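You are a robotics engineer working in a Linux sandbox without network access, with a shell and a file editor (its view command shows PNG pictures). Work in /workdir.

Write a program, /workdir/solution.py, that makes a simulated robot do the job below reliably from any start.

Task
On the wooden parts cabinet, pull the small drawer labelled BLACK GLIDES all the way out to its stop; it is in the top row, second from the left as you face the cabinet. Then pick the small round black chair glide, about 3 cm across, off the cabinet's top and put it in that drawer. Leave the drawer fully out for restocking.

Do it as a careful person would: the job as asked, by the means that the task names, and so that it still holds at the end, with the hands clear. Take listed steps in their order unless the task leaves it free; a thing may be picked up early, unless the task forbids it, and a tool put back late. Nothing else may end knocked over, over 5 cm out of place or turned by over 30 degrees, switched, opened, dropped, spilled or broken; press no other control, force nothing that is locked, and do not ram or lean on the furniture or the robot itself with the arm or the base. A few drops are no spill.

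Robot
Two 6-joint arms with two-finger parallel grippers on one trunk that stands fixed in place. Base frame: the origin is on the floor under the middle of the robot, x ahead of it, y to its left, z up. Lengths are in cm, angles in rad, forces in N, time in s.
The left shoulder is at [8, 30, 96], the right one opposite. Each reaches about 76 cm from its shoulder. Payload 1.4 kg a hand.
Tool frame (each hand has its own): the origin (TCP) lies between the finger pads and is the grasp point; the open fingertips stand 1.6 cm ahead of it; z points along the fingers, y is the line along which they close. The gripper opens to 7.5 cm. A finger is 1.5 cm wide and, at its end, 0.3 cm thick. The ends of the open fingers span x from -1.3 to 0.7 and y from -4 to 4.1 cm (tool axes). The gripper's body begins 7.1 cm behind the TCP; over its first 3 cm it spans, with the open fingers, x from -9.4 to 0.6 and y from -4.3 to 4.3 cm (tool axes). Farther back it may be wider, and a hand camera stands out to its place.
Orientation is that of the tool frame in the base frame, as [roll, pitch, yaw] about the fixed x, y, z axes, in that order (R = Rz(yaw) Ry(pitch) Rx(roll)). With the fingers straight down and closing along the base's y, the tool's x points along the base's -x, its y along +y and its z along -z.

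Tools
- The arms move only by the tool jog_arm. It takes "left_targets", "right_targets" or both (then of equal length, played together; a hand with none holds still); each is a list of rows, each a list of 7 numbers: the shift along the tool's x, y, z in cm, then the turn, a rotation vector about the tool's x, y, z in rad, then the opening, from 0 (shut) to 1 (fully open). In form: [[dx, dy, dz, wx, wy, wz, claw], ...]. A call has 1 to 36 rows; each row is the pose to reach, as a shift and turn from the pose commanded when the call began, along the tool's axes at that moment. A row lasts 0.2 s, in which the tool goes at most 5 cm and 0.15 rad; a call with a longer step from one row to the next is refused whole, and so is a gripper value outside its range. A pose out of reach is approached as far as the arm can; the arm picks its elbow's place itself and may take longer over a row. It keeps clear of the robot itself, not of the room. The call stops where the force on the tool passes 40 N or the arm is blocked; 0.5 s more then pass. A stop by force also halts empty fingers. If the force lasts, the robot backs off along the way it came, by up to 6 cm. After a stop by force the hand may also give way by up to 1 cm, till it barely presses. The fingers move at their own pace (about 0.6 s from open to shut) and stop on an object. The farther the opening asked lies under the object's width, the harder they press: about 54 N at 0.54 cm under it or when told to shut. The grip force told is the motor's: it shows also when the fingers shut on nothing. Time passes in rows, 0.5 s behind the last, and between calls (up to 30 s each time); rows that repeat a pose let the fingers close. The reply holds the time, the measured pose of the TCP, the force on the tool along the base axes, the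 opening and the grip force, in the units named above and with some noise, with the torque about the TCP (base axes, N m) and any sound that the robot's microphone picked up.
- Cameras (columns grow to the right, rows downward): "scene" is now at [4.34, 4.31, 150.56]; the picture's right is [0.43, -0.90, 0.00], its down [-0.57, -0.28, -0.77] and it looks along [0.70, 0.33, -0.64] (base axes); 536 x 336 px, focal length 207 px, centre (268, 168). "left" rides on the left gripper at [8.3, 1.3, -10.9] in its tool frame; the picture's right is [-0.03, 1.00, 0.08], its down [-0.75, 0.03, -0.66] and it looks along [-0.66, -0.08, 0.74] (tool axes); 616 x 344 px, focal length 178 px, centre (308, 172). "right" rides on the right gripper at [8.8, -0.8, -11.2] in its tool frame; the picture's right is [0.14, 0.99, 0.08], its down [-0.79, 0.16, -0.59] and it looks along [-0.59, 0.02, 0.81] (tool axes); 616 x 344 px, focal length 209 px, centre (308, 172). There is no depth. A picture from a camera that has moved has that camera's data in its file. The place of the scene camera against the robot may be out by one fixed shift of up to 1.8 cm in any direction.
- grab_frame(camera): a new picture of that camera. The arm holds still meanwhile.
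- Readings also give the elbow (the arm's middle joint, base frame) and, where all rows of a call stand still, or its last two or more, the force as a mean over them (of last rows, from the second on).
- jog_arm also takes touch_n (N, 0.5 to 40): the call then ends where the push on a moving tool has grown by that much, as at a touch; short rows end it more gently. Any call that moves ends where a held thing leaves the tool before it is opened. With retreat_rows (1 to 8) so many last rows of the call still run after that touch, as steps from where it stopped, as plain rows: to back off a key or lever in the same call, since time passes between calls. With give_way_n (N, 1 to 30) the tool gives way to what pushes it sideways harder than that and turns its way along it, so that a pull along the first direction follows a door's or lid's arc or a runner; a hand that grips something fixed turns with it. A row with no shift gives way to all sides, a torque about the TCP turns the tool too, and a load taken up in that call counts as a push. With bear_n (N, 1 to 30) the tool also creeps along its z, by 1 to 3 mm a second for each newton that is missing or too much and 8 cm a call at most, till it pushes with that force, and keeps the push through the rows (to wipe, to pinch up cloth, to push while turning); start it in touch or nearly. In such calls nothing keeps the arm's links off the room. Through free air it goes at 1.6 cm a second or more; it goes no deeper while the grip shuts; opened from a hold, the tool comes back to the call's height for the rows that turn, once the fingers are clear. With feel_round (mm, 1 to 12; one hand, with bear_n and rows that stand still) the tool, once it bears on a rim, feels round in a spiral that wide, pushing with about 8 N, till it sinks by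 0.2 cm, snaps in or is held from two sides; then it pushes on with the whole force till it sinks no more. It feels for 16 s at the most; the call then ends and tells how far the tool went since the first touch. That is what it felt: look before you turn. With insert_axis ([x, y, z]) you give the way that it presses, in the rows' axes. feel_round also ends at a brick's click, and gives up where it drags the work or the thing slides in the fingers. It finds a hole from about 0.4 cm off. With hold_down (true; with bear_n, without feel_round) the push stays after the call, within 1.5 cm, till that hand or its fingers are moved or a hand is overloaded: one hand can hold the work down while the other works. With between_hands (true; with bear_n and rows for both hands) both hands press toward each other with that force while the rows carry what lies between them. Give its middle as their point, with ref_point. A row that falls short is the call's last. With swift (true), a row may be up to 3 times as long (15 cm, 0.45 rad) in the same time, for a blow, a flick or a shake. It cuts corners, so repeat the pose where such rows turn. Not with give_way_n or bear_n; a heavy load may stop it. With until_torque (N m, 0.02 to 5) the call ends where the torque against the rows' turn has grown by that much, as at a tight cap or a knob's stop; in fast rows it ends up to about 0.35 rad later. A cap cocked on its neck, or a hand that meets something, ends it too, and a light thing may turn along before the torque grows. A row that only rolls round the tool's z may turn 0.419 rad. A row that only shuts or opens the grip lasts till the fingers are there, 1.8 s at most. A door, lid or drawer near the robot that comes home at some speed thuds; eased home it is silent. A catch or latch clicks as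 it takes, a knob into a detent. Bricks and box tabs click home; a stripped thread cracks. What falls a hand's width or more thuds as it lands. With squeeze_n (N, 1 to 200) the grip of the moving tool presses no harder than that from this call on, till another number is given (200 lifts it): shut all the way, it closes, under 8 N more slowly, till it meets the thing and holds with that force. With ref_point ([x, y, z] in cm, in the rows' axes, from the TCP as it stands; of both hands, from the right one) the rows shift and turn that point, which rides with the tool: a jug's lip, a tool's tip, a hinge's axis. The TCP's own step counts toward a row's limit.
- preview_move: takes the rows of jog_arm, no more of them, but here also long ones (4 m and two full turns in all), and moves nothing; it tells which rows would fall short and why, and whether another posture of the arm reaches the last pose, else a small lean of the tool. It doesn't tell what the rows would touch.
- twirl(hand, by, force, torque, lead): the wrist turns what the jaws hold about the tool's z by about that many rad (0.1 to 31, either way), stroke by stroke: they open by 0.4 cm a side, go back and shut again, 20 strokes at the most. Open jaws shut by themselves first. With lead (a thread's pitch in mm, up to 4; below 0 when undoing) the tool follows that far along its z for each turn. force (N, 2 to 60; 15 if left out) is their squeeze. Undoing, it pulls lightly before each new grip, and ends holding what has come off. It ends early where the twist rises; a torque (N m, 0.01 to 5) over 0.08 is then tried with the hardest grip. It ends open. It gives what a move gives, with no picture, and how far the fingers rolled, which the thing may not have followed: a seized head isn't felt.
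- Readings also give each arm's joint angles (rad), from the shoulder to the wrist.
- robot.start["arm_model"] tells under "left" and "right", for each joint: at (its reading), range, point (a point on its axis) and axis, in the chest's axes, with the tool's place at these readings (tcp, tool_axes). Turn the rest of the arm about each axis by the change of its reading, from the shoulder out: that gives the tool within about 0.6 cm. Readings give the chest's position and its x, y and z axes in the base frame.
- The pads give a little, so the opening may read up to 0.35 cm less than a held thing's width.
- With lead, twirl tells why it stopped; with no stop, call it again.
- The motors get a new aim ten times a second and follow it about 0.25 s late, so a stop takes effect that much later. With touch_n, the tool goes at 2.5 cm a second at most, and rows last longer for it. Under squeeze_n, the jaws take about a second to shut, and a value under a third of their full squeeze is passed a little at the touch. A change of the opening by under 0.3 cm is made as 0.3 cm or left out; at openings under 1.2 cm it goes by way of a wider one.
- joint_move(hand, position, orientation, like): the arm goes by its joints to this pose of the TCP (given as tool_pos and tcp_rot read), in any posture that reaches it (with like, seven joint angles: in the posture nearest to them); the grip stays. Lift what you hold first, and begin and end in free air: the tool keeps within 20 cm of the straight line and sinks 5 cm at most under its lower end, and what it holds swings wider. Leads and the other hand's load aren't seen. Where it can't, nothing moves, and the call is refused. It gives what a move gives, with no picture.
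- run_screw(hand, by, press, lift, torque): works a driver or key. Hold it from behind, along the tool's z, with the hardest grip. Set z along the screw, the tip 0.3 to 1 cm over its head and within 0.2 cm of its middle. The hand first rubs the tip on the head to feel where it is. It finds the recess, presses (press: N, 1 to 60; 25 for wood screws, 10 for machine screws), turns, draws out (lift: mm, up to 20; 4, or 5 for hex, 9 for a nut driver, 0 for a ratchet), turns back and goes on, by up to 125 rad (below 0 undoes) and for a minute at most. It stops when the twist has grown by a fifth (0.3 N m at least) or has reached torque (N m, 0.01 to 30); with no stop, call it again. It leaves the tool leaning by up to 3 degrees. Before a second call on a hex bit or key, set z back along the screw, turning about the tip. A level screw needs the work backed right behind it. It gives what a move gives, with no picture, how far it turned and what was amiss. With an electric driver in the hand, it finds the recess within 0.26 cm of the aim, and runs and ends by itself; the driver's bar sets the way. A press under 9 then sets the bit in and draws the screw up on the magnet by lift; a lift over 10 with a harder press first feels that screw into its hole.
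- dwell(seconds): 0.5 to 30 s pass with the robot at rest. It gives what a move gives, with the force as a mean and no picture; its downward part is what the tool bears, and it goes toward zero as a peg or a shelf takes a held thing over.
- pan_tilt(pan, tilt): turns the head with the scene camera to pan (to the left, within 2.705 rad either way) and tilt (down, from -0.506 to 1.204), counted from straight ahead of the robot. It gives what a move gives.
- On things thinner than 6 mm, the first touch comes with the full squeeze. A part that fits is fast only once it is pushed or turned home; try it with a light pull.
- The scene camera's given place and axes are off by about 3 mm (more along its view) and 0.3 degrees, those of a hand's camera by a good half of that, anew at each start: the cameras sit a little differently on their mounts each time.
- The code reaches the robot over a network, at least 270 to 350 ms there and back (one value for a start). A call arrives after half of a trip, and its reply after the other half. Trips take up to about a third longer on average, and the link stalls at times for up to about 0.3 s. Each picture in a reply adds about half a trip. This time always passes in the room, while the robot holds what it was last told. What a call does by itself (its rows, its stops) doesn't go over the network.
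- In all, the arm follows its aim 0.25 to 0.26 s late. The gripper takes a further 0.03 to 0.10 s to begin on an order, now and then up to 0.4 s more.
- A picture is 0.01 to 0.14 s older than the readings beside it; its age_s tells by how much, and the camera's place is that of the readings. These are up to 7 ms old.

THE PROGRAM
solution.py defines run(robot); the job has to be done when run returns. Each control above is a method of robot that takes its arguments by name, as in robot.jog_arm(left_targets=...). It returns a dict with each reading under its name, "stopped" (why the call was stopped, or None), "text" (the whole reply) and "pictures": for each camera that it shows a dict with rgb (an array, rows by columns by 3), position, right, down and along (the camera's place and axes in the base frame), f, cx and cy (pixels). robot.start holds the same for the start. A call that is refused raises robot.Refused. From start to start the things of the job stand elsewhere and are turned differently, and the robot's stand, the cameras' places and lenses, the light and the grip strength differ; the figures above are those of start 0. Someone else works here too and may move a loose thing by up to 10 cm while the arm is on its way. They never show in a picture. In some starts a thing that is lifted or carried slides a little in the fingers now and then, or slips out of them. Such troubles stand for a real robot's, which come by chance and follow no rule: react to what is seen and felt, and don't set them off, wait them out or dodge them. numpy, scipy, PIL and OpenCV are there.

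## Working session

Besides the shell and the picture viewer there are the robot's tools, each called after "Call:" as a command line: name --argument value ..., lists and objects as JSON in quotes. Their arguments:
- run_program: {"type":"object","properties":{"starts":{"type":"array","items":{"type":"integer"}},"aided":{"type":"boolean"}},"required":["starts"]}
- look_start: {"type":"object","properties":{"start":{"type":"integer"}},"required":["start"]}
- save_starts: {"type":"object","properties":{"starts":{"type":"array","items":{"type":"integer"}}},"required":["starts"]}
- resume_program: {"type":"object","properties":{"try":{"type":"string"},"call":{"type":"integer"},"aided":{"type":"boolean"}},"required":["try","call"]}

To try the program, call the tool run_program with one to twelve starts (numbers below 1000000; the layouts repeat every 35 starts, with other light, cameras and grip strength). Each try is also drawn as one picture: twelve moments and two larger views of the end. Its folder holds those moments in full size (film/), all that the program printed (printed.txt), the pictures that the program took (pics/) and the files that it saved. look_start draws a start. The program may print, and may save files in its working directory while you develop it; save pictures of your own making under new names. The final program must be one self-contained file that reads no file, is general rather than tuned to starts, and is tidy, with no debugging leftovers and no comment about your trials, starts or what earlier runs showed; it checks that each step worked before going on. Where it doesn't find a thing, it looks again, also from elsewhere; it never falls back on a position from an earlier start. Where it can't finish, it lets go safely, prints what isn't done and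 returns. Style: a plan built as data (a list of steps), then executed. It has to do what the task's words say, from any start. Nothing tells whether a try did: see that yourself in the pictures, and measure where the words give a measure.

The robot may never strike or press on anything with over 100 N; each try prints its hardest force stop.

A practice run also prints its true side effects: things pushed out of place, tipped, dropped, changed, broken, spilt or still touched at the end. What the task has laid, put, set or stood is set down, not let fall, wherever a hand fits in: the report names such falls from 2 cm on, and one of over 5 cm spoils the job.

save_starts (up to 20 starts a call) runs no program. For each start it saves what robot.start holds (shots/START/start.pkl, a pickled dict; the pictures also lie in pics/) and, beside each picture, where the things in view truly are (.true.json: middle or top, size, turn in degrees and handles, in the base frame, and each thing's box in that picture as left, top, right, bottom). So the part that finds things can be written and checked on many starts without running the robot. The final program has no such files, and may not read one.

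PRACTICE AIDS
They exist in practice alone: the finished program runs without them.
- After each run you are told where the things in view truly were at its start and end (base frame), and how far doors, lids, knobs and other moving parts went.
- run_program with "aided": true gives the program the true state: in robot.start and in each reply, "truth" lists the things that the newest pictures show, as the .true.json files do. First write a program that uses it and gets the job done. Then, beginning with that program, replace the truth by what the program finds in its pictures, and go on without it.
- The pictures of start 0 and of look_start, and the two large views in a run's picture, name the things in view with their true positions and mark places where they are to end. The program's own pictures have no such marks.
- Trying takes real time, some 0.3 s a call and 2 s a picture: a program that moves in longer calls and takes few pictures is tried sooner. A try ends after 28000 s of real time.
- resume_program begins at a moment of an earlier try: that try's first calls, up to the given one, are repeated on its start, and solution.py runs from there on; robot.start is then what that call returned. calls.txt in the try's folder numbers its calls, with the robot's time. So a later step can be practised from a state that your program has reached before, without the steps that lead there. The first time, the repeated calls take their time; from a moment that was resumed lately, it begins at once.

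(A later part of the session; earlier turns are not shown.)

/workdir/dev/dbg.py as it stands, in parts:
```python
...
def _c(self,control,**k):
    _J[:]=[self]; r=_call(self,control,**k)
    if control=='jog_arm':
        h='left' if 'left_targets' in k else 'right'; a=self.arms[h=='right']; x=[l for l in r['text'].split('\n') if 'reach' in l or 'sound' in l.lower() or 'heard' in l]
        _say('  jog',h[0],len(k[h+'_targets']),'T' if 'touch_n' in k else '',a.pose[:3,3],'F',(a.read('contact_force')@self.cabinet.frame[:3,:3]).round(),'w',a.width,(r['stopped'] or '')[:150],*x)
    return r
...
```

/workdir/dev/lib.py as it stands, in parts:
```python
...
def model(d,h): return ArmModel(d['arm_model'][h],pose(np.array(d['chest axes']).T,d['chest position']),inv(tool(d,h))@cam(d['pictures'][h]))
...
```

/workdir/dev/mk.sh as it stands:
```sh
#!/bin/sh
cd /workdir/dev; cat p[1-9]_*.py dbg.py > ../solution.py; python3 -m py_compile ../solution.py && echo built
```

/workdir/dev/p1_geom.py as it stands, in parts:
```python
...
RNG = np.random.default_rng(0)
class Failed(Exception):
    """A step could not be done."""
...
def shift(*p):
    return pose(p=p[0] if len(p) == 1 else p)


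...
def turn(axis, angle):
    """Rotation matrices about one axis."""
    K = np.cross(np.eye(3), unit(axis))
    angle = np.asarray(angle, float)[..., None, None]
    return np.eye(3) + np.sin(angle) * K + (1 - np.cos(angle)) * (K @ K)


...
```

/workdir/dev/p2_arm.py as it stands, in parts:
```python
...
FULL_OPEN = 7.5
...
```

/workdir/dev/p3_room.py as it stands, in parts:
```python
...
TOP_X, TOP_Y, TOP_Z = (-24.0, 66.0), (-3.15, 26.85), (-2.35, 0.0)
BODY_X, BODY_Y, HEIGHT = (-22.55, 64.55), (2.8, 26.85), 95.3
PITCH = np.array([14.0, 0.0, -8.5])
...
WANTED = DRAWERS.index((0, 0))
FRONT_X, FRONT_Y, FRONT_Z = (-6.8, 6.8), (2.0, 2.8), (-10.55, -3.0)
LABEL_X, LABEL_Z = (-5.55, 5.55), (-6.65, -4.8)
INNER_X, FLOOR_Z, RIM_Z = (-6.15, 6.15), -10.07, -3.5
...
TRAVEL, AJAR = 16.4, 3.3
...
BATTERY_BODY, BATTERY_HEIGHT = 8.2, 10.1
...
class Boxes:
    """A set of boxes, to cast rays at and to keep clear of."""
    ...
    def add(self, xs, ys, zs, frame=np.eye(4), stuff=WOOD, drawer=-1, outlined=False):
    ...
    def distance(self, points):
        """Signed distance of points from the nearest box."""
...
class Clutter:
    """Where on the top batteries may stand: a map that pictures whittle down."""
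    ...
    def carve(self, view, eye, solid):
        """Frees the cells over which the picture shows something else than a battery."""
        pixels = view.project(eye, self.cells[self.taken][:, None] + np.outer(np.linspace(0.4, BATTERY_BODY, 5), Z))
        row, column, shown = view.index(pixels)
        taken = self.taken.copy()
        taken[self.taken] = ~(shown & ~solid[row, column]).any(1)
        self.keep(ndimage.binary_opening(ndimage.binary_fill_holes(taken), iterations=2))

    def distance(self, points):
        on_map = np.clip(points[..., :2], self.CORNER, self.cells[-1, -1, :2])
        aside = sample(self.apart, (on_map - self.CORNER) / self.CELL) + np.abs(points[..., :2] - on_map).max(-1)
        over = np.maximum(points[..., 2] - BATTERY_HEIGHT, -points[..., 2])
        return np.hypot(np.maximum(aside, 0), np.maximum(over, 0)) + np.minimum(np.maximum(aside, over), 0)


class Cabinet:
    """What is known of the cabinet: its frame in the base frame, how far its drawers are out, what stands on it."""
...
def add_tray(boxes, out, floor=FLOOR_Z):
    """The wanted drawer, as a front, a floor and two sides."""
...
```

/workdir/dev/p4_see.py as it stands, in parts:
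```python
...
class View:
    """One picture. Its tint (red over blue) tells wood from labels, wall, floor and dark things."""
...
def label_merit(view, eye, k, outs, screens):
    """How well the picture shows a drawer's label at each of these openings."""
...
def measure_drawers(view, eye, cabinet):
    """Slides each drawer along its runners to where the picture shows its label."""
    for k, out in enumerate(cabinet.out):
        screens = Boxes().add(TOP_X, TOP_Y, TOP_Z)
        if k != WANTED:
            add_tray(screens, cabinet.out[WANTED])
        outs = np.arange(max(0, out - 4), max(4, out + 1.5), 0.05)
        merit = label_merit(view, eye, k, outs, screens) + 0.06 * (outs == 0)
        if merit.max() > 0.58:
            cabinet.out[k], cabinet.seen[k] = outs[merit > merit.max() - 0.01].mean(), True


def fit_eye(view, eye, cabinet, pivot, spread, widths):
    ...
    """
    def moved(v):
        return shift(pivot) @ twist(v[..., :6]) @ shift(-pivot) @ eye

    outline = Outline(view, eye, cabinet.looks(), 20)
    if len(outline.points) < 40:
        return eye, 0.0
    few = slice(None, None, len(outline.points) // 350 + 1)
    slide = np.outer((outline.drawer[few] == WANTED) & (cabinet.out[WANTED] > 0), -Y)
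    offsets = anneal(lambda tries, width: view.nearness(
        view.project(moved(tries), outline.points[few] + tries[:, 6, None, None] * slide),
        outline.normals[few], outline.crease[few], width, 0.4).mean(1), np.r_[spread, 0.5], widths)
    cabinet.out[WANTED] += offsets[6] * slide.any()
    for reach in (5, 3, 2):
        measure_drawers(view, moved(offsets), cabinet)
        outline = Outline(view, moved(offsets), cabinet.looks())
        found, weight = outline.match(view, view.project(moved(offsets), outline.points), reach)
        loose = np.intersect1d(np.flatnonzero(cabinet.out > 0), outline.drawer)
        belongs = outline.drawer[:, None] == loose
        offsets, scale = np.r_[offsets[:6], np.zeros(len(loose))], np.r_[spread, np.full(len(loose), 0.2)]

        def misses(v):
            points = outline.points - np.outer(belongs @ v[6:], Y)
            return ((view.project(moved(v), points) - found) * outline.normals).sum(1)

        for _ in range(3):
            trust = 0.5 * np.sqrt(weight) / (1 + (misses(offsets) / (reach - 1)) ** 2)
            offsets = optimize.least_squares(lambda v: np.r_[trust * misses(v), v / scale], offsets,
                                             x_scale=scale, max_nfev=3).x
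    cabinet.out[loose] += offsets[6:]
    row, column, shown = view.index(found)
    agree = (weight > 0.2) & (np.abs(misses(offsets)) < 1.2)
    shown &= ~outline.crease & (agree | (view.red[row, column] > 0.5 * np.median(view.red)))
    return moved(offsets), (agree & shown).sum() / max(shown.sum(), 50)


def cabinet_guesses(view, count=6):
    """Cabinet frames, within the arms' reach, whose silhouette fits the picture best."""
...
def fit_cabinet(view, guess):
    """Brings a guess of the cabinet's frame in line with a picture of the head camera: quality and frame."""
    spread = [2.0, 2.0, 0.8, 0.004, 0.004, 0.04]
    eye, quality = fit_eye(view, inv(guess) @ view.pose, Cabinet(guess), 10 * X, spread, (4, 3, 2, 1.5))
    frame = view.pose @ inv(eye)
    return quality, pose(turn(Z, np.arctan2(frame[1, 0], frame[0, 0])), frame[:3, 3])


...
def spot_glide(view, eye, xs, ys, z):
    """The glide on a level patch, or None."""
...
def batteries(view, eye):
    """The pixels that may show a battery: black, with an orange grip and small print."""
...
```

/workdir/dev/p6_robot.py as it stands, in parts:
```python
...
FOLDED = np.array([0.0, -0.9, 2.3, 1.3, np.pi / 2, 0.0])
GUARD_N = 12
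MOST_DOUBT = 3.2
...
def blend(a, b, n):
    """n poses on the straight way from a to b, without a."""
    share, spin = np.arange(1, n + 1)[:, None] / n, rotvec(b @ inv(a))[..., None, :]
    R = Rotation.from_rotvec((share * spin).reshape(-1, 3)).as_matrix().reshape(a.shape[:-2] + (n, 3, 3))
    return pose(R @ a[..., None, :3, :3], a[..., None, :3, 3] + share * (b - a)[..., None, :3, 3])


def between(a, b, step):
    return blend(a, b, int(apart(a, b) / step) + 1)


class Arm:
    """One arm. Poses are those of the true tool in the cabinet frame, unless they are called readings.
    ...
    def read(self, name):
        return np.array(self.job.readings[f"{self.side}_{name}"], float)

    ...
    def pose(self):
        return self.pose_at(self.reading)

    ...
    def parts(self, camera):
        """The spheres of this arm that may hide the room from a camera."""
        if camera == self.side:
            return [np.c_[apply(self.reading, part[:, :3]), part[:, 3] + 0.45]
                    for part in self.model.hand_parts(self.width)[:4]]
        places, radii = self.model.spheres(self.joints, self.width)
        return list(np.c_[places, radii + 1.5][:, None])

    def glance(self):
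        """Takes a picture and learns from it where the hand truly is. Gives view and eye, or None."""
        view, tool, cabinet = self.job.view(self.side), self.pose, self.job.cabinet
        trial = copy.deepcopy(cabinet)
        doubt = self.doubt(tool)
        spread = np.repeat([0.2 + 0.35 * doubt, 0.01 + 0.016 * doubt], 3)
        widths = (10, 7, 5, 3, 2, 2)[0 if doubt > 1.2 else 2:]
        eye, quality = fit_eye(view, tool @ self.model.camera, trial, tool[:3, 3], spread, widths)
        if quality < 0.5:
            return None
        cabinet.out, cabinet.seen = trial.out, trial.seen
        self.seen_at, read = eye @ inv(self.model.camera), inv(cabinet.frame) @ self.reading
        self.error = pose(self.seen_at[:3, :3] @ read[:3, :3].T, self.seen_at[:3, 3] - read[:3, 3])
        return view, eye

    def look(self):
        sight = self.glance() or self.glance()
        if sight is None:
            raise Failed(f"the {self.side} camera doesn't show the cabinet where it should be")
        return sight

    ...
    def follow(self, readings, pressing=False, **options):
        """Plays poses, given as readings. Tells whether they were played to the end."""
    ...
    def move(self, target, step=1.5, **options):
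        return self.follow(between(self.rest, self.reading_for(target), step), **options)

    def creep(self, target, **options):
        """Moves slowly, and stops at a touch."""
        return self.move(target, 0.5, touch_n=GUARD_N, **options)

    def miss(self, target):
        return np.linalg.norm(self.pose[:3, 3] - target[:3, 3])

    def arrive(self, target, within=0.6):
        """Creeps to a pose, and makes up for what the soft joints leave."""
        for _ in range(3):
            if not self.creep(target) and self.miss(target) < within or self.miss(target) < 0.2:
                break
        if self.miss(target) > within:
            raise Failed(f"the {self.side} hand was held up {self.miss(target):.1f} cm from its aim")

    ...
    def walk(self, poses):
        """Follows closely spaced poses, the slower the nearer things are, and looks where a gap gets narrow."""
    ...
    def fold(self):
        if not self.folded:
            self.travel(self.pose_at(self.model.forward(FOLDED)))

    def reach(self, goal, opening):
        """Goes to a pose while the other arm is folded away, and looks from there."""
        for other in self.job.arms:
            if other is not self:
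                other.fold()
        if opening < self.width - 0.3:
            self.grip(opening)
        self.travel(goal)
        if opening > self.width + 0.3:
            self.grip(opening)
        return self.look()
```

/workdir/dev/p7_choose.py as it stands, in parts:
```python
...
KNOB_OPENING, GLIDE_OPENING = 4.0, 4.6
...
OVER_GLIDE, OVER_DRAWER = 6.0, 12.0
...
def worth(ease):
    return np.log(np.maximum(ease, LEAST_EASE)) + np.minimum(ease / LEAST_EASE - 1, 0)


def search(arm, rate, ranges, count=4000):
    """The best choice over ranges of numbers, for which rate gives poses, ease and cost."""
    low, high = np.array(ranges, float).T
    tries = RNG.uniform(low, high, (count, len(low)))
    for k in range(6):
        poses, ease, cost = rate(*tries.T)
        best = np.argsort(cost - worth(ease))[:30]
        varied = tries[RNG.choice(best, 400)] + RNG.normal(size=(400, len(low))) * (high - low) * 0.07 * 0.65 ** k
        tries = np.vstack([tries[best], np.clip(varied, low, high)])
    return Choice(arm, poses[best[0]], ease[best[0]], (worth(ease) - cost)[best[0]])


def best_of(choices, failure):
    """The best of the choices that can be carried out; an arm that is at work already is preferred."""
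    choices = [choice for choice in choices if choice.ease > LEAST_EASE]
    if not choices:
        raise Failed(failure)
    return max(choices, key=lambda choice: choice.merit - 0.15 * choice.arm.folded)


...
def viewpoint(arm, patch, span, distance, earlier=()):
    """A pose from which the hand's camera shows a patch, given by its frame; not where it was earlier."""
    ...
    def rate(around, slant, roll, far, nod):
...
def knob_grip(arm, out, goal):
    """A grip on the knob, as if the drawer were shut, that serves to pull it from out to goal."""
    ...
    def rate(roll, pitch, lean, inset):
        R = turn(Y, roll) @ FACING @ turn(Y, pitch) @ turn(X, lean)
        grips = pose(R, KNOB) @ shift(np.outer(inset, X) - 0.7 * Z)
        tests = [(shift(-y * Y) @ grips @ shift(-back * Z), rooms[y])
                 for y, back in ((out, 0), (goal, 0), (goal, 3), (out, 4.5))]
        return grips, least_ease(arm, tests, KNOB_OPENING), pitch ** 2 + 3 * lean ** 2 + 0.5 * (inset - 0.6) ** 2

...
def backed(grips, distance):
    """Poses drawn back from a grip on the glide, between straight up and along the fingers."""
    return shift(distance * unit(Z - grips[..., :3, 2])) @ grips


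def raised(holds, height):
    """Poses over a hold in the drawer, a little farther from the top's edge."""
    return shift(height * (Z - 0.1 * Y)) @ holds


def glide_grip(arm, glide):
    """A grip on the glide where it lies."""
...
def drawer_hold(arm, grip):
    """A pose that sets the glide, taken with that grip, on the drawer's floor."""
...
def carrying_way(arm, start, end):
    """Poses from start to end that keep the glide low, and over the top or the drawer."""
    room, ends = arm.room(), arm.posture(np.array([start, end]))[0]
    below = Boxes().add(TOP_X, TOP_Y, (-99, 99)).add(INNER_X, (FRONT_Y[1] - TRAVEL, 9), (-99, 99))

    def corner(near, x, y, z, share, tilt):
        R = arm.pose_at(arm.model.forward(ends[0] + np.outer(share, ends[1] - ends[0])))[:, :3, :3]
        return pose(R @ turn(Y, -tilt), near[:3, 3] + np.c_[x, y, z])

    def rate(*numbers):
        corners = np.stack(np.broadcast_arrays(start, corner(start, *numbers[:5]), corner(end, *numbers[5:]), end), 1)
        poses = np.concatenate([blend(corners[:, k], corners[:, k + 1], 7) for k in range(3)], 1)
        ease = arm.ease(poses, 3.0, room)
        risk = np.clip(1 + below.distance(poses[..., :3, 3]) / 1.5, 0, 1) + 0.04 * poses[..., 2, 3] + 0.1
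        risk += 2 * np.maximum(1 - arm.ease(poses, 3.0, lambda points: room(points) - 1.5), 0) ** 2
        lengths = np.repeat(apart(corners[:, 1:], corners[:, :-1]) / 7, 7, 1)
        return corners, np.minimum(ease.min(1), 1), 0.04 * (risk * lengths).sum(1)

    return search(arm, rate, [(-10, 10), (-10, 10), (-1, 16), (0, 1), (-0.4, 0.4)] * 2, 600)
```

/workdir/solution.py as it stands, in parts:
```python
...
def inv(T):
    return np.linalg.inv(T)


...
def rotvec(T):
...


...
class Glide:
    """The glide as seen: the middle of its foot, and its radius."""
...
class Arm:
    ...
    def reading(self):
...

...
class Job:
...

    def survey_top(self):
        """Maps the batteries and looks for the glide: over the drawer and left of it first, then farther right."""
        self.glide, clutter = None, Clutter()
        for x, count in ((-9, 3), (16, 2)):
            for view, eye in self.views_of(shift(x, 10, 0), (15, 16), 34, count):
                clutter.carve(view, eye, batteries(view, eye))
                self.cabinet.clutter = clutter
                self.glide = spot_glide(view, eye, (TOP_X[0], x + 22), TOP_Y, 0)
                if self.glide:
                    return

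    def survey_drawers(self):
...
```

```bash
cd /workdir/dev && python3 - <<'E'
import re
def sub(f,a,b):
    s=open(f).read(); assert s.count(a)==1,(f,a,s.count(a)); open(f,'w').write(s.replace(a,b))
sub('p3_room.py',"(-22.55, 64.55)","(-22.8, 64.8)")
sub('p3_room.py',"(-6.8, 6.8), (2.0, 2.8), (-10.55, -3.0)","(-6.75, 6.75), (2.0, 2.8), (-10.6, -3.1)")
sub('p3_room.py',"(-5.55, 5.55), (-6.65, -4.8)","(-5.52, 5.52), (-6.72, -4.86)")
# wanted drawer measured only on request
sub('p4_see.py','''    """Slides each drawer along its runners to where the picture shows its label."""
    for k, out in enumerate(cabinet.out):
        screens = Boxes().add(TOP_X, TOP_Y, TOP_Z)
        if k != WANTED:
            add_tray(screens, cabinet.out[WANTED])
        outs = np.arange(max(0, out - 4), max(4, out + 1.5), 0.05)
        merit = label_merit(view, eye, k, outs, screens) + 0.06 * (outs == 0)
''','''    """Slides each drawer to where the picture shows its label; the wanted one only while it counts as unseen."""
    for k, out in enumerate(cabinet.out):
        screens = Boxes().add(TOP_X, TOP_Y, TOP_Z)
        if k != WANTED:
            add_tray(screens, cabinet.out[WANTED])
        elif cabinet.seen[k]:
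            continue
        outs = np.arange(0, max(AJAR + 0.7, (out + 1.5) * (k == WANTED)), 0.05)
        merit = label_merit(view, eye, k, outs, screens) + 0.06 * (outs == 0) - 0.15 * (outs < out - 4)
''')
sub('p4_see.py',"slide = np.outer((outline.drawer[few] == WANTED) & (cabinet.out[WANTED] > 0), -Y)","slide = np.outer((outline.drawer[few] == WANTED) & (cabinet.out[WANTED] > 0) & ~cabinet.seen[WANTED], -Y)")
sub('p6_robot.py',"""        cabinet.out, cabinet.seen = trial.out, trial.seen
""","""        if cabinet.seen[WANTED] or not trial.seen[WANTED]:
            trial.out[WANTED] = cabinet.out[WANTED]
        cabinet.out, cabinet.seen = trial.out, trial.seen
""")
sub('p6_robot.py',"GUARD_N = 12","GUARD_N = 22")
sub('p6_robot.py','''        for _ in range(3):
            if not self.creep(target) and self.miss(target) < within or self.miss(target) < 0.2:
                break
''','''        for _ in range(6):
            self.creep(target)
            if self.miss(target) < 0.35 * within or np.linalg.norm(self.read("contact_force")) > GUARD_N:
                break
''')
sub('p6_robot.py','''folded away, and looks from there."""''','''folded away."""''')
sub('p6_robot.py','''            self.grip(opening)
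        return self.look()
''','''            self.grip(opening)
''')
sub('p7_choose.py','''def search(arm, rate, ranges, count=4000):''','''def search(arm, rate, ranges, count, rounds=6):''')
sub('p7_choose.py','''    for k in range(6):
        poses, ease, cost = rate(*tries.T)
        best = np.argsort(cost - worth(ease))[:30]
        varied = tries[RNG.choice(best, 400)] + RNG.normal(size=(400, len(low))) * (high - low) * 0.07 * 0.65 ** k
        tries = np.vstack([tries[best], np.clip(varied, low, high)])
''','''    for width in np.geomspace(0.12, 0.012, rounds):
        poses, ease, cost = rate(*tries.T)
        best = np.argsort(cost - worth(ease))[:180 // rounds]
        varied = tries[RNG.choice(best, 2400 // rounds)]
        varied += RNG.normal(size=varied.shape) * (RNG.random(varied.shape) < 3.5 / len(low)) * (high - low) * width
        tries = np.vstack([tries[best], np.clip(varied, low, high)])
''')
sub('p7_choose.py',"(0, 1), (-0.4, 0.4)] * 2, 600)","(0, 1), (-0.4, 0.4)] * 2, 400, 24)")
E
cat > p8_job.py <<'E'
# ---------------------------------------------------------------- the job

class Job:
    """The robot, what it knows so far, and the steps of the job."""

    def __init__(self, robot):
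        self.robot, self.readings = robot, dict(robot.start)
        self.arms = [Arm(self, side) for side in ("left", "right")]
        self.cabinet = self.glide = self.carrier = self.grip = self.hold = None

    def call(self, control, **arguments):
        try:
            reply = getattr(self.robot, control)(**arguments)
        except self.robot.Refused as refusal:
            raise Failed(f"{control} was refused: {refusal}") from refusal
        self.readings.update(reply)
        return reply

    def view(self, camera):
        picture = self.call("grab_frame", camera=camera)["pictures"][camera]
        return View(picture, [part for arm in self.arms for part in arm.parts(camera)])

    def views_of(self, patch, span, distance, count):
        """Pictures of a patch by the hands' cameras, each from another place."""
        eyes = []
        for _ in range(count):
            choice = best_of([viewpoint(arm, patch, span, distance, eyes) for arm in self.arms],
                             "no hand can bring its camera there")
            eyes.append(choice.pose @ choice.arm.model.camera)
            choice.arm.reach(choice.pose, FULL_OPEN)
            sight = choice.arm.glance()
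            if sight:
                yield sight

    @property
    def out(self):
        return self.cabinet.out[WANTED]

    @property
    def holding(self):
        return self.carrier is not None and self.carrier.opening == 0 and 1.0 < self.carrier.width < 3.4

    @property
    def stowed(self):
        return self.glide is not None and self.glide.place[2] == FLOOR_Z

    # -- looking round

    def find_cabinet(self):
        pan, tilt = self.readings["head pan, tilt"]
        for more_pan, more_tilt in ((0, 0), (0.3, 0.1), (-0.3, 0.1), (0.9, 0), (-0.9, 0), (1.6, 0), (-1.6, 0)):
            if more_pan:
                self.call("pan_tilt", pan=float(np.clip(pan + more_pan, -2.7, 2.7)), tilt=min(tilt + more_tilt, 1.2))
            view = self.view("scene")
            quality, frame = max((fit_cabinet(view, guess) for guess in cabinet_guesses(view)), key=lambda fit: fit[0])
            if quality > 0.65:
                self.cabinet = Cabinet(frame)
                return
        raise Failed("the head camera doesn't show the cabinet")

    def clear_hands(self):
        for arm in self.arms:
            _, y, z = arm.pose[:3, 3]
            if y > TOP_Y[0] and 0 < z < BATTERY_HEIGHT + 4 and self.cabinet.clutter.distance(arm.pose[:3, 3]) < 0:
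                arm.creep(shift((BATTERY_HEIGHT + 5 - z) * Z) @ arm.pose)
            arm.fold()

    def survey_top(self):
        """Maps the batteries and looks for the glide: over the drawer and left of it first, then farther right."""
        self.glide, clutter = None, Clutter()
        for x, count in ((-9, 3), (16, 2)):
            for earlier, (view, eye) in enumerate(self.views_of(shift(x, 10, 0), (15, 16), 34, count)):
                clutter.carve(view, eye, batteries(view, eye))
                self.cabinet.clutter = clutter
                self.glide = spot_glide(view, eye, (TOP_X[0], x + 22), TOP_Y, 0) or self.glide
                if self.glide and earlier:
                    return

    def survey_drawers(self):
        patch = pose(turn(X, np.pi / 2 - 0.04 * self.out), (0, FRONT_Y[0] - self.out, -10))
        for view, eye in self.views_of(patch, (14, 6), 25, 3):
            if gauge_drawer(view, eye, self.cabinet):
                return
        raise Failed("the drawer's label is not to be seen")

    def survey_tray(self):
        front = FRONT_Y[1] - self.out
        for view, eye in self.views_of(shift(0, (front + TOP_Y[0]) / 2, FLOOR_Z), (5.5, 4.5), 30, 2):
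            self.glide = spot_glide(view, eye, INNER_X, (front, TOP_Y[0] + 3), FLOOR_Z)
            if self.glide:
                return

    # -- the drawer

    def pull_drawer(self):
        """Pulls to the stop with one grip, or with several where the top's overhang or the joints call for it."""
        for _ in range(3):
            goals = [TRAVEL] + [goal for goal in (6.5, 11.5) if goal > self.out + 2][:1]
            options = [(knob_grip(arm, self.out, goal), goal) for goal in goals for arm in self.arms]
            choices = [choice._replace(pose=(choice.pose, goal), merit=choice.merit + 0.4 * (goal == TRAVEL))
                       for choice, goal in options]
            arm, (grip, goal) = best_of(choices, "no hand can get at the knob")[:2]
            self.pull(arm, grip, goal)
            if goal == TRAVEL:
                return
        raise Failed("the drawer doesn't come out")

    def pull(self, arm, grip, goal):
        def at_knob(back):
            return shift(-self.out * Y) @ grip @ shift(-back * Z)

        arm.reach(at_knob(4.5), KNOB_OPENING)
        for back in (2.5, 0):
            gauge_drawer(*arm.look(), self.cabinet)
            arm.arrive(at_knob(back))
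        try:
            arm.grip(0)
            self.draw_out(arm, goal)
        finally:
            arm.follow(blend(arm.rest, arm.reading, 3)[:2], pressing=True)
            arm.grip(KNOB_OPENING)
            arm.creep(arm.pose @ shift(-3 * Z))

    def draw_out(self, arm, goal):
        shut_y = arm.pose[1, 3] + self.out

        def draw(length, step):
            """Tells how far the drawer came."""
            if not 1.3 < arm.width < 2.8:
                raise Failed("the knob is not in the fingers")
            before = self.out
            arm.push(-length * Y, step)
            self.cabinet.out[WANTED] = shut_y - arm.pose[1, 3]
            return self.out - before

        draw(max(min(goal, TRAVEL - 1) - self.out, 0), 1.0)
        if goal < TRAVEL:
            return
        for _ in range(9):
            if draw(0.8, 0.4) < 0.35 and self.out > TRAVEL - 1.5 or self.out > TRAVEL + 2:
                self.cabinet.out[WANTED] = TRAVEL
                return
        raise Failed("the drawer doesn't come to its stop")

    def drawer_is_out(self):
        self.survey_drawers()
        if self.out < TRAVEL - 0.5:
            raise Failed(f"the drawer is {self.out:.1f} cm out, of {TRAVEL}")
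        self.cabinet.out[WANTED] = TRAVEL

    # -- the glide

    def find_glide(self):
        self.survey_top()
        if self.glide is None:
            self.survey_tray()

    def glide_is_found(self):
        if self.glide is None:
            raise Failed("the glide is not to be seen")

    def pick_glide(self):
        arm, grip = best_of([glide_grip(arm, self.glide) for arm in self.arms], "no hand can get at the glide")[:2]
        self.hold = best_of([drawer_hold(arm, grip)], "the hand doesn't fit into the drawer").pose
        arm.reach(backed(grip, OVER_GLIDE), GLIDE_OPENING)
        for back in (3, 0, 0, 0, 0):
            x, y, z = self.glide.place
            glide = spot_glide(*arm.look(), (x - 1.5, x + 1.5), (y - 1.5, y + 1.5), z)
            if glide is None:
                arm.creep(backed(grip, OVER_GLIDE))
                raise Failed("the glide no longer lies where it was seen")
            grip, self.glide = shift(glide.place - self.glide.place) @ grip, glide
            if arm.miss(grip) < 0.4:
                break
            arm.arrive(backed(grip, back))
        arm.grip(0)
        self.carrier, self.grip = arm, grip
        arm.move(backed(grip, 3), 0.6)

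    def glide_is_held(self):
        if not self.holding:
            raise Failed("the glide is not in the fingers")

    def carry(self, goal):
        arm = self.carrier
        corners = best_of([carrying_way(arm, arm.pose, goal)], "there is no free way for the glide").pose
        arm.walk(np.concatenate([between(a, b, 0.2) for a, b in zip(corners, corners[1:])]))

    def carry_glide(self):
        self.carry(raised(self.hold, OVER_DRAWER))

    def set_glide_down(self):
        arm = self.carrier
        for height in (OVER_DRAWER - 2, 2.5):
            arm.look()
            arm.arrive(raised(self.hold, height), 0.8)
            self.glide_is_held()
        self.let_down(self.hold)
        arm.creep(raised(self.hold, 4))
        arm.move(raised(self.hold, OVER_DRAWER), 1.0)

    def let_down(self, place):
        """Lowers the glide until it rests, about at that pose of the hand, and lets it go."""
        arm, stalls = self.carrier, 0
        for _ in range(14):
            before = arm.pose[2, 3]
            arm.push(-0.5 * Z, 0.3)
            self.glide_is_held()
            height = arm.pose[2, 3] - place[2, 3]
            stalls = stalls + 1 if before - arm.pose[2, 3] < 0.25 else 0
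            if stalls >= 2 and height < 1.5:
                arm.push(0.6 * Z, 0.3)
                arm.grip(arm.width + 1.0)
                self.glide = None
                return
            if height < -2 or stalls > 3:
                break
        arm.creep(raised(place, 4))
        raise Failed("the glide doesn't come to rest where it should")

    def glide_is_in(self):
        self.survey_tray()
        if not self.stowed:
            raise Failed("the glide is not to be seen in the drawer")

    def withdraw(self):
        """Puts a glide that is still held back where it lay, and takes the hands away."""
        if self.holding:
            self.carry(backed(self.grip, 3))
            self.carrier.arrive(raised(self.grip, 1), 1.0)
            self.let_down(self.grip)
            self.carrier.creep(backed(self.grip, OVER_GLIDE))
        if self.cabinet:
            self.clear_hands()


# ---------------------------------------------------------------- the plan

Step = namedtuple("Step", "name do check back_to needless", defaults=(None, None, lambda job: False))
TRIES = 6

PLAN = [
    Step("find the cabinet", Job.find_cabinet),
    Step("fold the arms", Job.clear_hands),
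    Step("look over the top", Job.map_top),
    Step("look at the drawer", Job.survey_drawers),
    Step("pull the drawer out to its stop", Job.pull_drawer, Job.drawer_is_out, "look at the drawer"),
    Step("find the glide", Job.find_glide, Job.glide_is_found, None, lambda job: job.stowed or job.holding),
    Step("pick the glide up", Job.pick_glide, Job.glide_is_held, "find the glide",
         lambda job: job.stowed or job.holding),
    Step("carry the glide to the drawer", Job.carry_glide, Job.glide_is_held, "find the glide", lambda job: job.stowed),
    Step("set the glide down in it", Job.set_glide_down, Job.glide_is_in, "find the glide", lambda job: job.stowed),
    Step("leave the drawer fully out", Job.drawer_is_out, None, "look at the drawer"),
    Step("take the hands away", Job.clear_hands),
]


def run(robot):
    job, names = Job(robot), [step.name for step in PLAN]
    index, failures = 0, [0] * len(PLAN)
    while index < len(PLAN) and failures[index] < TRIES:
        step = PLAN[index]
        try:
            if not step.needless(job):
                step.do(job)
                if step.check:
                    step.check(job)
            index += 1
        except Failed as failure:
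            print(f"{step.name}: {failure}")
            failures[index] += 1
            if failures[index] < TRIES:
                index = names.index(step.back_to or step.name)
    if index == len(PLAN):
        print("Done: the glide lies in the drawer, and the drawer is fully out.")
        return
    print("Not done: " + "; ".join(names[index:]) + ".")
    try:
        job.withdraw()
    except Failed as failure:
        print(f"The arms stay where they are: {failure}")
E
python3 - <<'E'
def sub(f,a,b):
    s=open(f).read(); assert s.count(a)==1,(f,a,s.count(a)); open(f,'w').write(s.replace(a,b))
sub('/workdir/dev/p8_job.py','''    def survey_top(self):
        """Maps the batteries and looks for the glide: over the drawer and left of it first, then farther right."""
        self.glide, clutter = None, Clutter()
        for x, count in ((-9, 3), (16, 2)):
            for earlier, (view, eye) in enumerate(self.views_of(shift(x, 10, 0), (15, 16), 34, count)):
                clutter.carve(view, eye, batteries(view, eye))
                self.cabinet.clutter = clutter
                self.glide = spot_glide(view, eye, (TOP_X[0], x + 22), TOP_Y, 0) or self.glide
                if self.glide and earlier:
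                    return
''','''    def views_of_top(self):
        """Pictures of the top, which map the batteries anew: over the drawer and left of it, then farther right."""
        clutter = Clutter()
        for x, count in ((-9, 3), (16, 2)):
            for view, eye in self.views_of(shift(x, 10, 0), (15, 16), 34, count):
                clutter.carve(view, eye, batteries(view, eye))
                self.cabinet.clutter = clutter
                yield view, eye, (TOP_X[0], x + 22)

    def map_top(self):
        if next(self.views_of_top(), None) is None:
            raise Failed("the hands' cameras don't show the top")

    def survey_top(self):
        self.glide = None
        for earlier, (view, eye, xs) in enumerate(self.views_of_top()):
            self.glide = spot_glide(view, eye, xs, TOP_Y, 0) or self.glide
            if self.glide and earlier:
                return
''')
E
grep -n "def measure_drawers" -A22 p4_see.py
```

```text
150:def measure_drawers(view, eye, cabinet):
151-    """Slides each drawer to where the picture shows its label; the wanted one only while it counts as unseen."""
152-    for k, out in enumerate(cabinet.out):
153-        screens = Boxes().add(TOP_X, TOP_Y, TOP_Z)
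154-        if k != WANTED:
155-            add_tray(screens, cabinet.out[WANTED])
156-        elif cabinet.seen[k]:
157-            continue
158-        outs = np.arange(0, max(AJAR + 0.7, (out + 1.5) * (k == WANTED)), 0.05)
159-        merit = label_merit(view, eye, k, outs, screens) + 0.06 * (outs == 0) - 0.15 * (outs < out - 4)
160-        if merit.max() > 0.58:
161-            cabinet.out[k], cabinet.seen[k] = outs[merit > merit.max() - 0.01].mean(), True
162-
163-
164-def fit_eye(view, eye, cabinet, pivot, spread, widths):
165-    """Fits the camera's pose in the cabinet frame, from a guess that may be out by spread about pivot.
166-
167-    The open drawers are fitted with it. Gives the pose, and the share of the model's edges that the picture bears out.
168-    """
169-    def moved(v):
170-        return shift(pivot) @ twist(v[..., :6]) @ shift(-pivot) @ eye
171-
172-    outline = Outline(view, eye, cabinet.looks(), 20)
```

```bash
cd /workdir/dev && cat > ed.py <<'E'
def sub(f,a,b):
    f='/workdir/dev/'+f; s=open(f).read(); assert s.count(a)==1,(f,a,s.count(a)); open(f,'w').write(s.replace(a,b))
def cut(f,a,b,new):
    f='/workdir/dev/'+f; s=open(f).read(); i=s.index(a); j=s.index(b,i) if b else len(s); open(f,'w').write(s[:i]+new+s[j:])
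E
python3 - <<'E'
from ed import *
sub('p6_robot.py','''    def glance(self):
        """Takes a picture and learns from it where the hand truly is. Gives view and eye, or None."""
''','''    def glance(self, gauge=False):
        """Takes a picture and learns from it where the hand truly is. Gives view and eye, or None.

        With gauge, it also measures anew how far the wanted drawer is out.
        """
''')
sub('p6_robot.py','''        trial = copy.deepcopy(cabinet)
''','''        cabinet.seen[WANTED] &= not gauge
        trial = copy.deepcopy(cabinet)
''')
sub('p6_robot.py','''    def look(self):
        sight = self.glance() or self.glance()''','''    def look(self, gauge=False):
        sight = self.glance(gauge) or self.glance(gauge)''')
sub('p6_robot.py','''    def miss(self, target):''','''    def push(self, way, step):
        """Moves the aim on, whether or not the hand has followed it so far."""
        goal = shift(self.job.cabinet.frame[:3, :3] @ way) @ self.rest
        self.follow(between(self.rest, goal, step), pressing=True)

    def miss(self, target):''')
sub('p8_job.py',"def views_of(self, patch, span, distance, count):","def views_of(self, patch, span, distance, count, gauge=False):")
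sub('p8_job.py',"sight = choice.arm.glance()","sight = choice.arm.glance(gauge)")
sub('p8_job.py','''        for view, eye in self.views_of(patch, (14, 6), 25, 3):
            if gauge_drawer(view, eye, self.cabinet):''','''        for _ in self.views_of(patch, (14, 6), 25, 3, gauge=True):
            if self.cabinet.seen[WANTED]:''')
sub('p8_job.py',"gauge_drawer(*arm.look(), self.cabinet)","arm.look(gauge=True)")
sub('dbg.py',"(r['stopped'] or '')[:150]","(r['stopped'] or '')[:90]")
E
./mk.sh
```

```text
built
```

Call:
run_program --starts '[0,1]'

```text
start 0: the program ran to its end; ended at 165 s after 64 calls; force stops 0; side effects: none; picture: runs/011_start0/film.png
truly, at the start (base frame, cm): black glides drawer middle [74.4, 23.0, 87.4], slid to 0.0 (shut 0.0, open 16.4); felt glide middle [60.8, 37.2, 96.4], turned -119.0 degrees; white glides drawer middle [65.7, 33.9, 87.4], slid to 0.0 (shut 0.0, open 16.4); beech plugs ten drawer middle [65.7, 33.9, 78.9], slid to 0.0 (shut 0.0, open 16.4); beech keys sixty drawer middle [65.7, 33.9, 70.4], slid to 0.0 (shut 0.0, open 16.4); beech shims six drawer middle [65.7, 33.9, 61.9], slid to 0.0 (shut 0.0, open 16.4)
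truly, at the end (base frame, cm): black glides drawer middle [61.6, 12.7, 87.4], slid to 16.4 (shut 0.0, open 16.4); felt glide middle [60.2, 9.2, 86.3], turned 178.0 degrees; cab a top [62.4, 13.4, 85.4], turned -51.0 degrees
truly, parts that move: black glides drawer slides from 0 (shut) to 164 (open) mm: 0 at the start, 0 to 164 on the way, 164 at the end; white glides drawer slides from 0 (shut) to 164 (open) mm: 0 at the start, 0 to 0 on the way, 0 at the end; beech plugs ten drawer slides from 0 (shut) to 164 (open) mm: 0 at the start, 0 to 0 on the way, 0 at the end; beech keys sixty drawer slides from 0 (shut) to 164 (open) mm: 0 at the start, 0 to 0 on the way, 0 at the end; beech shims six drawer slides from 0 (shut) to 164 (open) mm: 0 at the start, 0 to 0 on the way, 0 at the end; brown glides drawer slides from 0 (shut) to 164 (open) mm: 0 at the start, 0 to 0 on the way, 0 at the end; beech plugs twelve drawer slides from 0 (shut) to 164 (open) mm: 0 at the start, 0 to 0 on the way, 0 at the end; beech plugs fourteen drawer slides from 0 (shut) to 164 (open) mm: 0 at the start, 0 to 0 on the way, 0 at the end
Done: the glide lies in the drawer, and the drawer is fully out.

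start 1: the program ran to its end; ended at 167 s after 69 calls; force stops 0; side effects: none; picture: runs/011_start1/film.png
truly, at the start (base frame, cm): black glides drawer middle [66.8, 32.3, 88.3], slid to 2.57 (shut 0.0, open 16.4); felt glide middle [60.5, 40.4, 97.2], turned -37.0 degrees; white glides drawer middle [58.0, 43.2, 88.3], slid to 2.58 (shut 0.0, open 16.4); beech plugs ten drawer middle [60.0, 44.8, 79.8], slid to 0.0 (shut 0.0, open 16.4); beech keys sixty drawer middle [60.0, 44.8, 71.3], slid to 0.0 (shut 0.0, open 16.4); six millimetre beech shim middle [53.8, 39.9, 61.1], turned -54.0 degrees; beech plugs twelve drawer middle [66.7, 32.2, 79.8], slid to 2.69 (shut 0.0, open 16.4); beech shims six drawer middle [57.7, 42.9, 62.8], slid to 2.96 (shut 0.0, open 16.4); speaker battery middle [68.2, 32.0, 101.4], turned -84.0 degrees; beech keys seventy drawer middle [68.8, 33.9, 71.3], slid to 0.0 (shut 0.0, open 16.4)
truly, at the end (base frame, cm): black glides drawer middle [56.1, 23.6, 88.3], slid to 16.4 (shut 0.0, open 16.4); felt glide middle [54.4, 20.8, 87.1], turned -96.0 degrees; cab a top [56.9, 24.3, 86.3], turned -51.0 degrees; white glides drawer middle [58.0, 43.2, 88.3], slid to 2.58 (shut 0.0, open 16.4)
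truly, parts that move: black glides drawer slides from 0 (shut) to 164 (open) mm: 25.7 at the start, 25.7 to 164 on the way, 164 at the end; white glides drawer slides from 0 (shut) to 164 (open) mm: 25.8 at the start, 25.8 to 25.8 on the way, 25.8 at the end; beech plugs ten drawer slides from 0 (shut) to 164 (open) mm: 0 at the start, 0 to 0 on the way, 0 at the end; beech keys sixty drawer slides from 0 (shut) to 164 (open) mm: 0 at the start, 0 to 0 on the way, 0 at the end; beech plugs twelve drawer slides from 0 (shut) to 164 (open) mm: 26.9 at the start, 26.9 to 26.9 on the way, 26.9 at the end; beech shims six drawer slides from 0 (shut) to 164 (open) mm: 29.6 at the start, 29.6 to 29.6 on the way, 29.6 at the end; beech keys seventy drawer slides from 0 (shut) to 164 (open) mm: 0 at the start, 0 to 0 on the way, 0 at the end; brown glides drawer slides from 0 (shut) to 164 (open) mm: 27.9 at the start, 27.9 to 27.9 on the way, 27.9 at the end
Done: the glide lies in the drawer, and the drawer is fully out.
```

```bash
cd /workdir/dev; grep -A70 "== find the glide" ../runs/011_start0/log.txt | cut -c1-150
```

```text
  67.7 == find the glide find_glide
  67.7 CHOOSE bring its camera there [('l', 1.0, -0.51), ('r', 1.0, -1.0)] -> l [-17.8, -6.3, 22.6] z[0.1, 0.78, -0.62] y[0.6, 0.45, 0.66]
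  75.3   jog l 28  [-17.51, -6.24, 22.65] F [-6.0, -3.0, -7.0] w 7.5 
  75.3 LOOK 5 l q 0.95 d [-0.2, 0.28, 0.62] [0.4, 0.6, 0.3] err [0.8, -1.9, 1.8] [2.6, -0.0, -1.1] out 16.39
  75.3 GLIDE [-19.71, 10.58, 0.0] 1.21
  75.3 CHOOSE bring its camera there [('l', 1.0, -0.84), ('r', 1.0, -0.99)] -> l [-5.0, -14.8, 9.9] z[-0.07, 0.94, -0.34] y[0.98, 0.13, 0.15]
  80.7   jog l 17  [-5.16, -14.72, 10.8] F [3.0, -0.0, 1.0] w 7.5 
  80.7 LOOK 6 l q 0.9 d [0.0, -0.26, -0.44] [-0.8, -0.5, -0.2] err [0.8, -2.2, 1.4] [1.9, -0.5, -1.3] out 16.43
  80.7 GLIDE [-19.83, 10.81, 0.0] 1.09
  80.7 == check glide_is_found
  80.7 == pick the glide up pick_glide
  80.7 CHOOSE d can get at the glide [('l', 1.22, 0.19), ('r', -2.15, -10.99)] -> l [-20.1, 10.2, 1.9] z[0.24, 0.56, -0.79] y[-0.92, 0.4, 0.0]
  80.7 CHOOSE 't fit into the drawer [('l', 1.16, 0.13)] -> l [0.5, -7.8, -8.0] z[0.63, 0.09, -0.77] y[-0.07, 1.0, 0.06]
  84.1   jog l 3  [-5.16, -15.04, 10.16] F [-6.0, 2.0, -1.0] w 4.61 
  92.0   jog l 35  [-20.73, 8.24, 7.97] F [-3.0, -4.0, -3.0] w 4.61 
  92.0 LOOK 7 l q 0.95 d [-0.48, 0.49, -0.85] [2.5, 1.6, 0.2] err [0.3, -1.7, 0.5] [4.4, 1.2, -1.2] out 16.4
  92.0 GLIDE [-19.81, 10.04, 0.0] 1.14
  95.3   jog l 8 T [-20.46, 8.58, 5.0] F [-6.0, -8.0, -4.0] w 4.61 
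  96.3   jog l 1 T [-20.45, 8.55, 4.79] F [-4.0, -8.0, -4.0] w 4.61 
  96.3 LOOK 8 l q 0.9 d [0.07, 0.11, -0.13] [0.2, 0.2, -0.2] err [0.4, -1.6, 0.4] [4.6, 1.4, -1.4] out 16.4
  96.3 GLIDE [-19.86, 9.87, 0.0] 1.1
  99.2   jog l 6 T [-20.13, 9.19, 2.44] F [1.0, 0.0, 1.0] w 4.61 
 100.4   jog l 2 T [-20.11, 9.25, 1.75] F [-3.0, -4.0, -0.0] w 4.61 
 100.4 LOOK 9 l q 0.97 d [0.04, 0.02, 0.14] [-0.4, -0.6, 0.7] err [0.4, -1.6, 0.5] [4.2, 0.8, -0.7] out 16.4
 100.4 GLIDE [-19.82, 9.75, 0.0] 1.09
 102.8   jog l 3  [-20.09, 9.29, 1.91] F [-1.0, -1.0, 2.0] w 2.59 
 104.9   jog l 6  [-20.56, 8.28, 3.25] F [-4.0, -7.0, -4.0] w 2.59 
 104.9 == check glide_is_held
 104.9 == carry the glide to the drawer carry_glide
 104.9 CHOOSE free way for the glide [('l', 1.0, -0.41)] -> l [[-21.0, 8.0, 3.0], [-17.0, 7.0, 3.0], [0.0, -8.0, 3.0], [0.0, -9.0, 4.0]]
 115.7   jog l 22  [0.31, -9.1, 5.09] F [-11.0, -8.0, -5.0] w 2.59 
 115.7 == check glide_is_held
 115.7 == set the glide down in it set_glide_down
 115.7 LOOK 10 l q 0.91 d [0.31, -0.06, 0.55] [0.5, -1.4, -0.2] err [0.7, -1.6, 1.1] [4.7, -0.6, -0.8] out 16.46
 119.2   jog l 9 T [0.58, -8.95, 2.24] F [1.0, 1.0, 2.0] w 2.59 
 120.2   jog l 1 T [0.53, -8.91, 2.08] F [-6.0, -6.0, -1.0] w 2.59 
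 120.2 LOOK 11 l q 0.79 d [0.04, -0.18, -0.12] [0.8, -0.7, -0.5] err [0.8, -1.8, 1.0] [5.5, -1.2, -1.3] out 16.47
 125.1   jog l 16 T [0.55, -7.89, -5.54] F [5.0, 3.0, 1.0] w 2.59 
 126.3   jog l 2  [0.5, -7.76, -5.87] F [2.0, -0.0, 2.0] w 2.59 
 127.5   jog l 2  [0.47, -7.79, -6.31] F [1.0, 1.0, 2.0] w 2.59 
 128.8   jog l 2  [0.43, -7.8, -6.82] F [2.0, 0.0, 2.0] w 2.59 
 130.0   jog l 2  [0.5, -7.79, -7.47] F [-1.0, -1.0, 1.0] w 2.59 
 131.2   jog l 2  [0.53, -7.75, -7.7] F [3.0, 2.0, 4.0] w 2.59 
 132.4   jog l 2  [0.55, -7.77, -7.74] F [2.0, 2.0, 5.0] w 2.59 
 133.9   jog l 3  [0.57, -7.8, -7.7] F [0.0, -0.0, 2.0] w 2.59 
 135.7   jog l 3  [0.56, -7.76, -7.7] F [-1.0, -0.0, 1.0] w 3.6 
 138.3   jog l 9 T [0.13, -8.28, -6.02] F [-3.0, -2.0, -3.0] w 3.6 
 141.4   jog l 11  [0.22, -8.84, 5.36] F [-8.0, -6.0, -6.0] w 3.6 
 141.4 == check glide_is_in
 141.4 CHOOSE bring its camera there [('l', 1.0, -0.15), ('r', 1.0, -0.77)] -> l [-1.5, -8.8, 7.8] z[0.05, 0.77, -0.64] y[0.98, 0.08, 0.16]
 146.3   jog l 19  [-1.31, -8.78, 7.37] F [7.0, 1.0, 2.0] w 3.6 
 148.0   jog l 3  [-1.28, -8.78, 7.2] F [6.0, 1.0, 2.0] w 7.5 
 148.0 LOOK 12 l q 0.86 d [0.13, -0.06, 0.16] [-3.3, 0.9, -0.3] err [0.9, -1.9, 1.1] [2.1, -0.4, -1.6] out 16.34
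 148.0 GLIDE [1.71, -7.42, -10.07] 1.31
 148.0 == leave the drawer fully out drawer_is_out
 148.0 CHOOSE bring its camera there [('l', 1.0, -0.42), ('r', 1.0, -0.64)] -> l [0.4, -26.2, -3.4] z[0.06, 0.82, -0.57] y[0.99, 0.04, 0.15]
 152.7   jog l 13  [0.54, -26.3, -2.75] F [5.0, -1.0, 1.0] w 7.5 
 152.7 LOOK 13 l q 0.94 d [0.19, -0.29, -0.17] [-0.3, -0.4, -0.3] err [1.1, -2.1, 1.0] [1.8, -0.7, -1.8] out 16.44
 152.7 == take the hands away clear_hands
 161.7   jog l 36  [-36.05, -22.76, 8.3] F [1.0, 1.0, 2.0] w 7.5 
 164.4   jog l 9  [-41.02, -29.51, 3.83] F [3.0, 0.0, 2.0] w 7.5 
```

View /workdir/runs/011_start0/film.png

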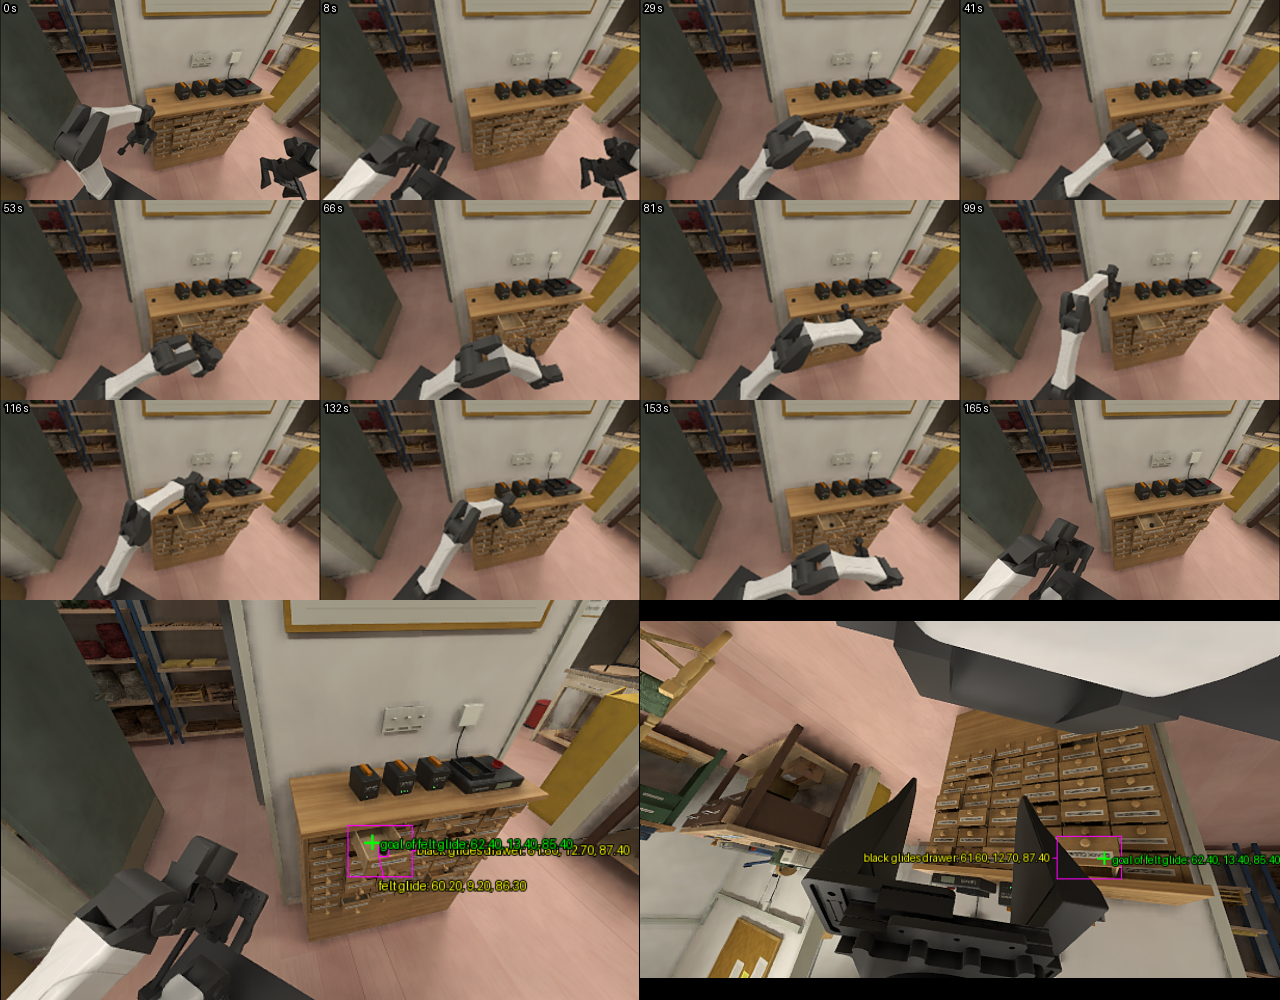

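```bash
cd /workdir/dev && cat p[1-9]_*.py > ../solution.py && cat >> ../solution.py <<'E'

def run(robot):
    job=Job(robot); job.find_cabinet(); job.clear_hands(); job.map_top()
    a=job.arms[0]; F=job.cabinet.frame[:3,:3]
    g=glide_grip(a,Glide(np.array([-19.,5,0]),1.4)).pose
    a.reach(backed(g,12),4.6); job.call('dwell',seconds=3)
    cmd=a.reading.copy(); T=[]
    def e(): return str((F.T@(a.reading-cmd)[:3,3]).round(2).tolist())+str((a.read('contact_force')@F).round().astype(int).tolist())
    def go(d,n,hold,**k):
        nonlocal cmd
        tgt=shift(F@np.array(d,float))@cmd; P=np.concatenate([blend(cmd,tgt,n),[tgt]*hold]) if hold else blend(cmd,tgt,n); ch=inv(cmd)@P
        r=job.call('jog_arm',left_targets=np.c_[ch[:,:3,3],rotvec(ch),np.full(len(P),4.6/7.5)].tolist(),**k); cmd=tgt; return r
    for hold,k in ((0,{}),(4,{}),(0,dict(touch_n=30))):
        for d in ((0,0,3),(0,0,-3),(0,0,-3),(0,0,3),(3,0,0),(-3,0,0)):
            t=job.readings['t']; r=go(d,6,hold,**k); s=f"{d} h{hold} {list(k)} {job.readings['t']-t:.1f}s {e()}"
            job.call('dwell',seconds=1); s+=' dwell '+e()
            for i in range(2): r2=go((0,0,0),2,0); s+=' hold '+e()
            T.append(s.replace(', ',','))
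    open('log.txt','w').write('\n'.join(T)+'\n'+r['text']+'\n'+r2['text'])
E
```

```text
(no output)
```

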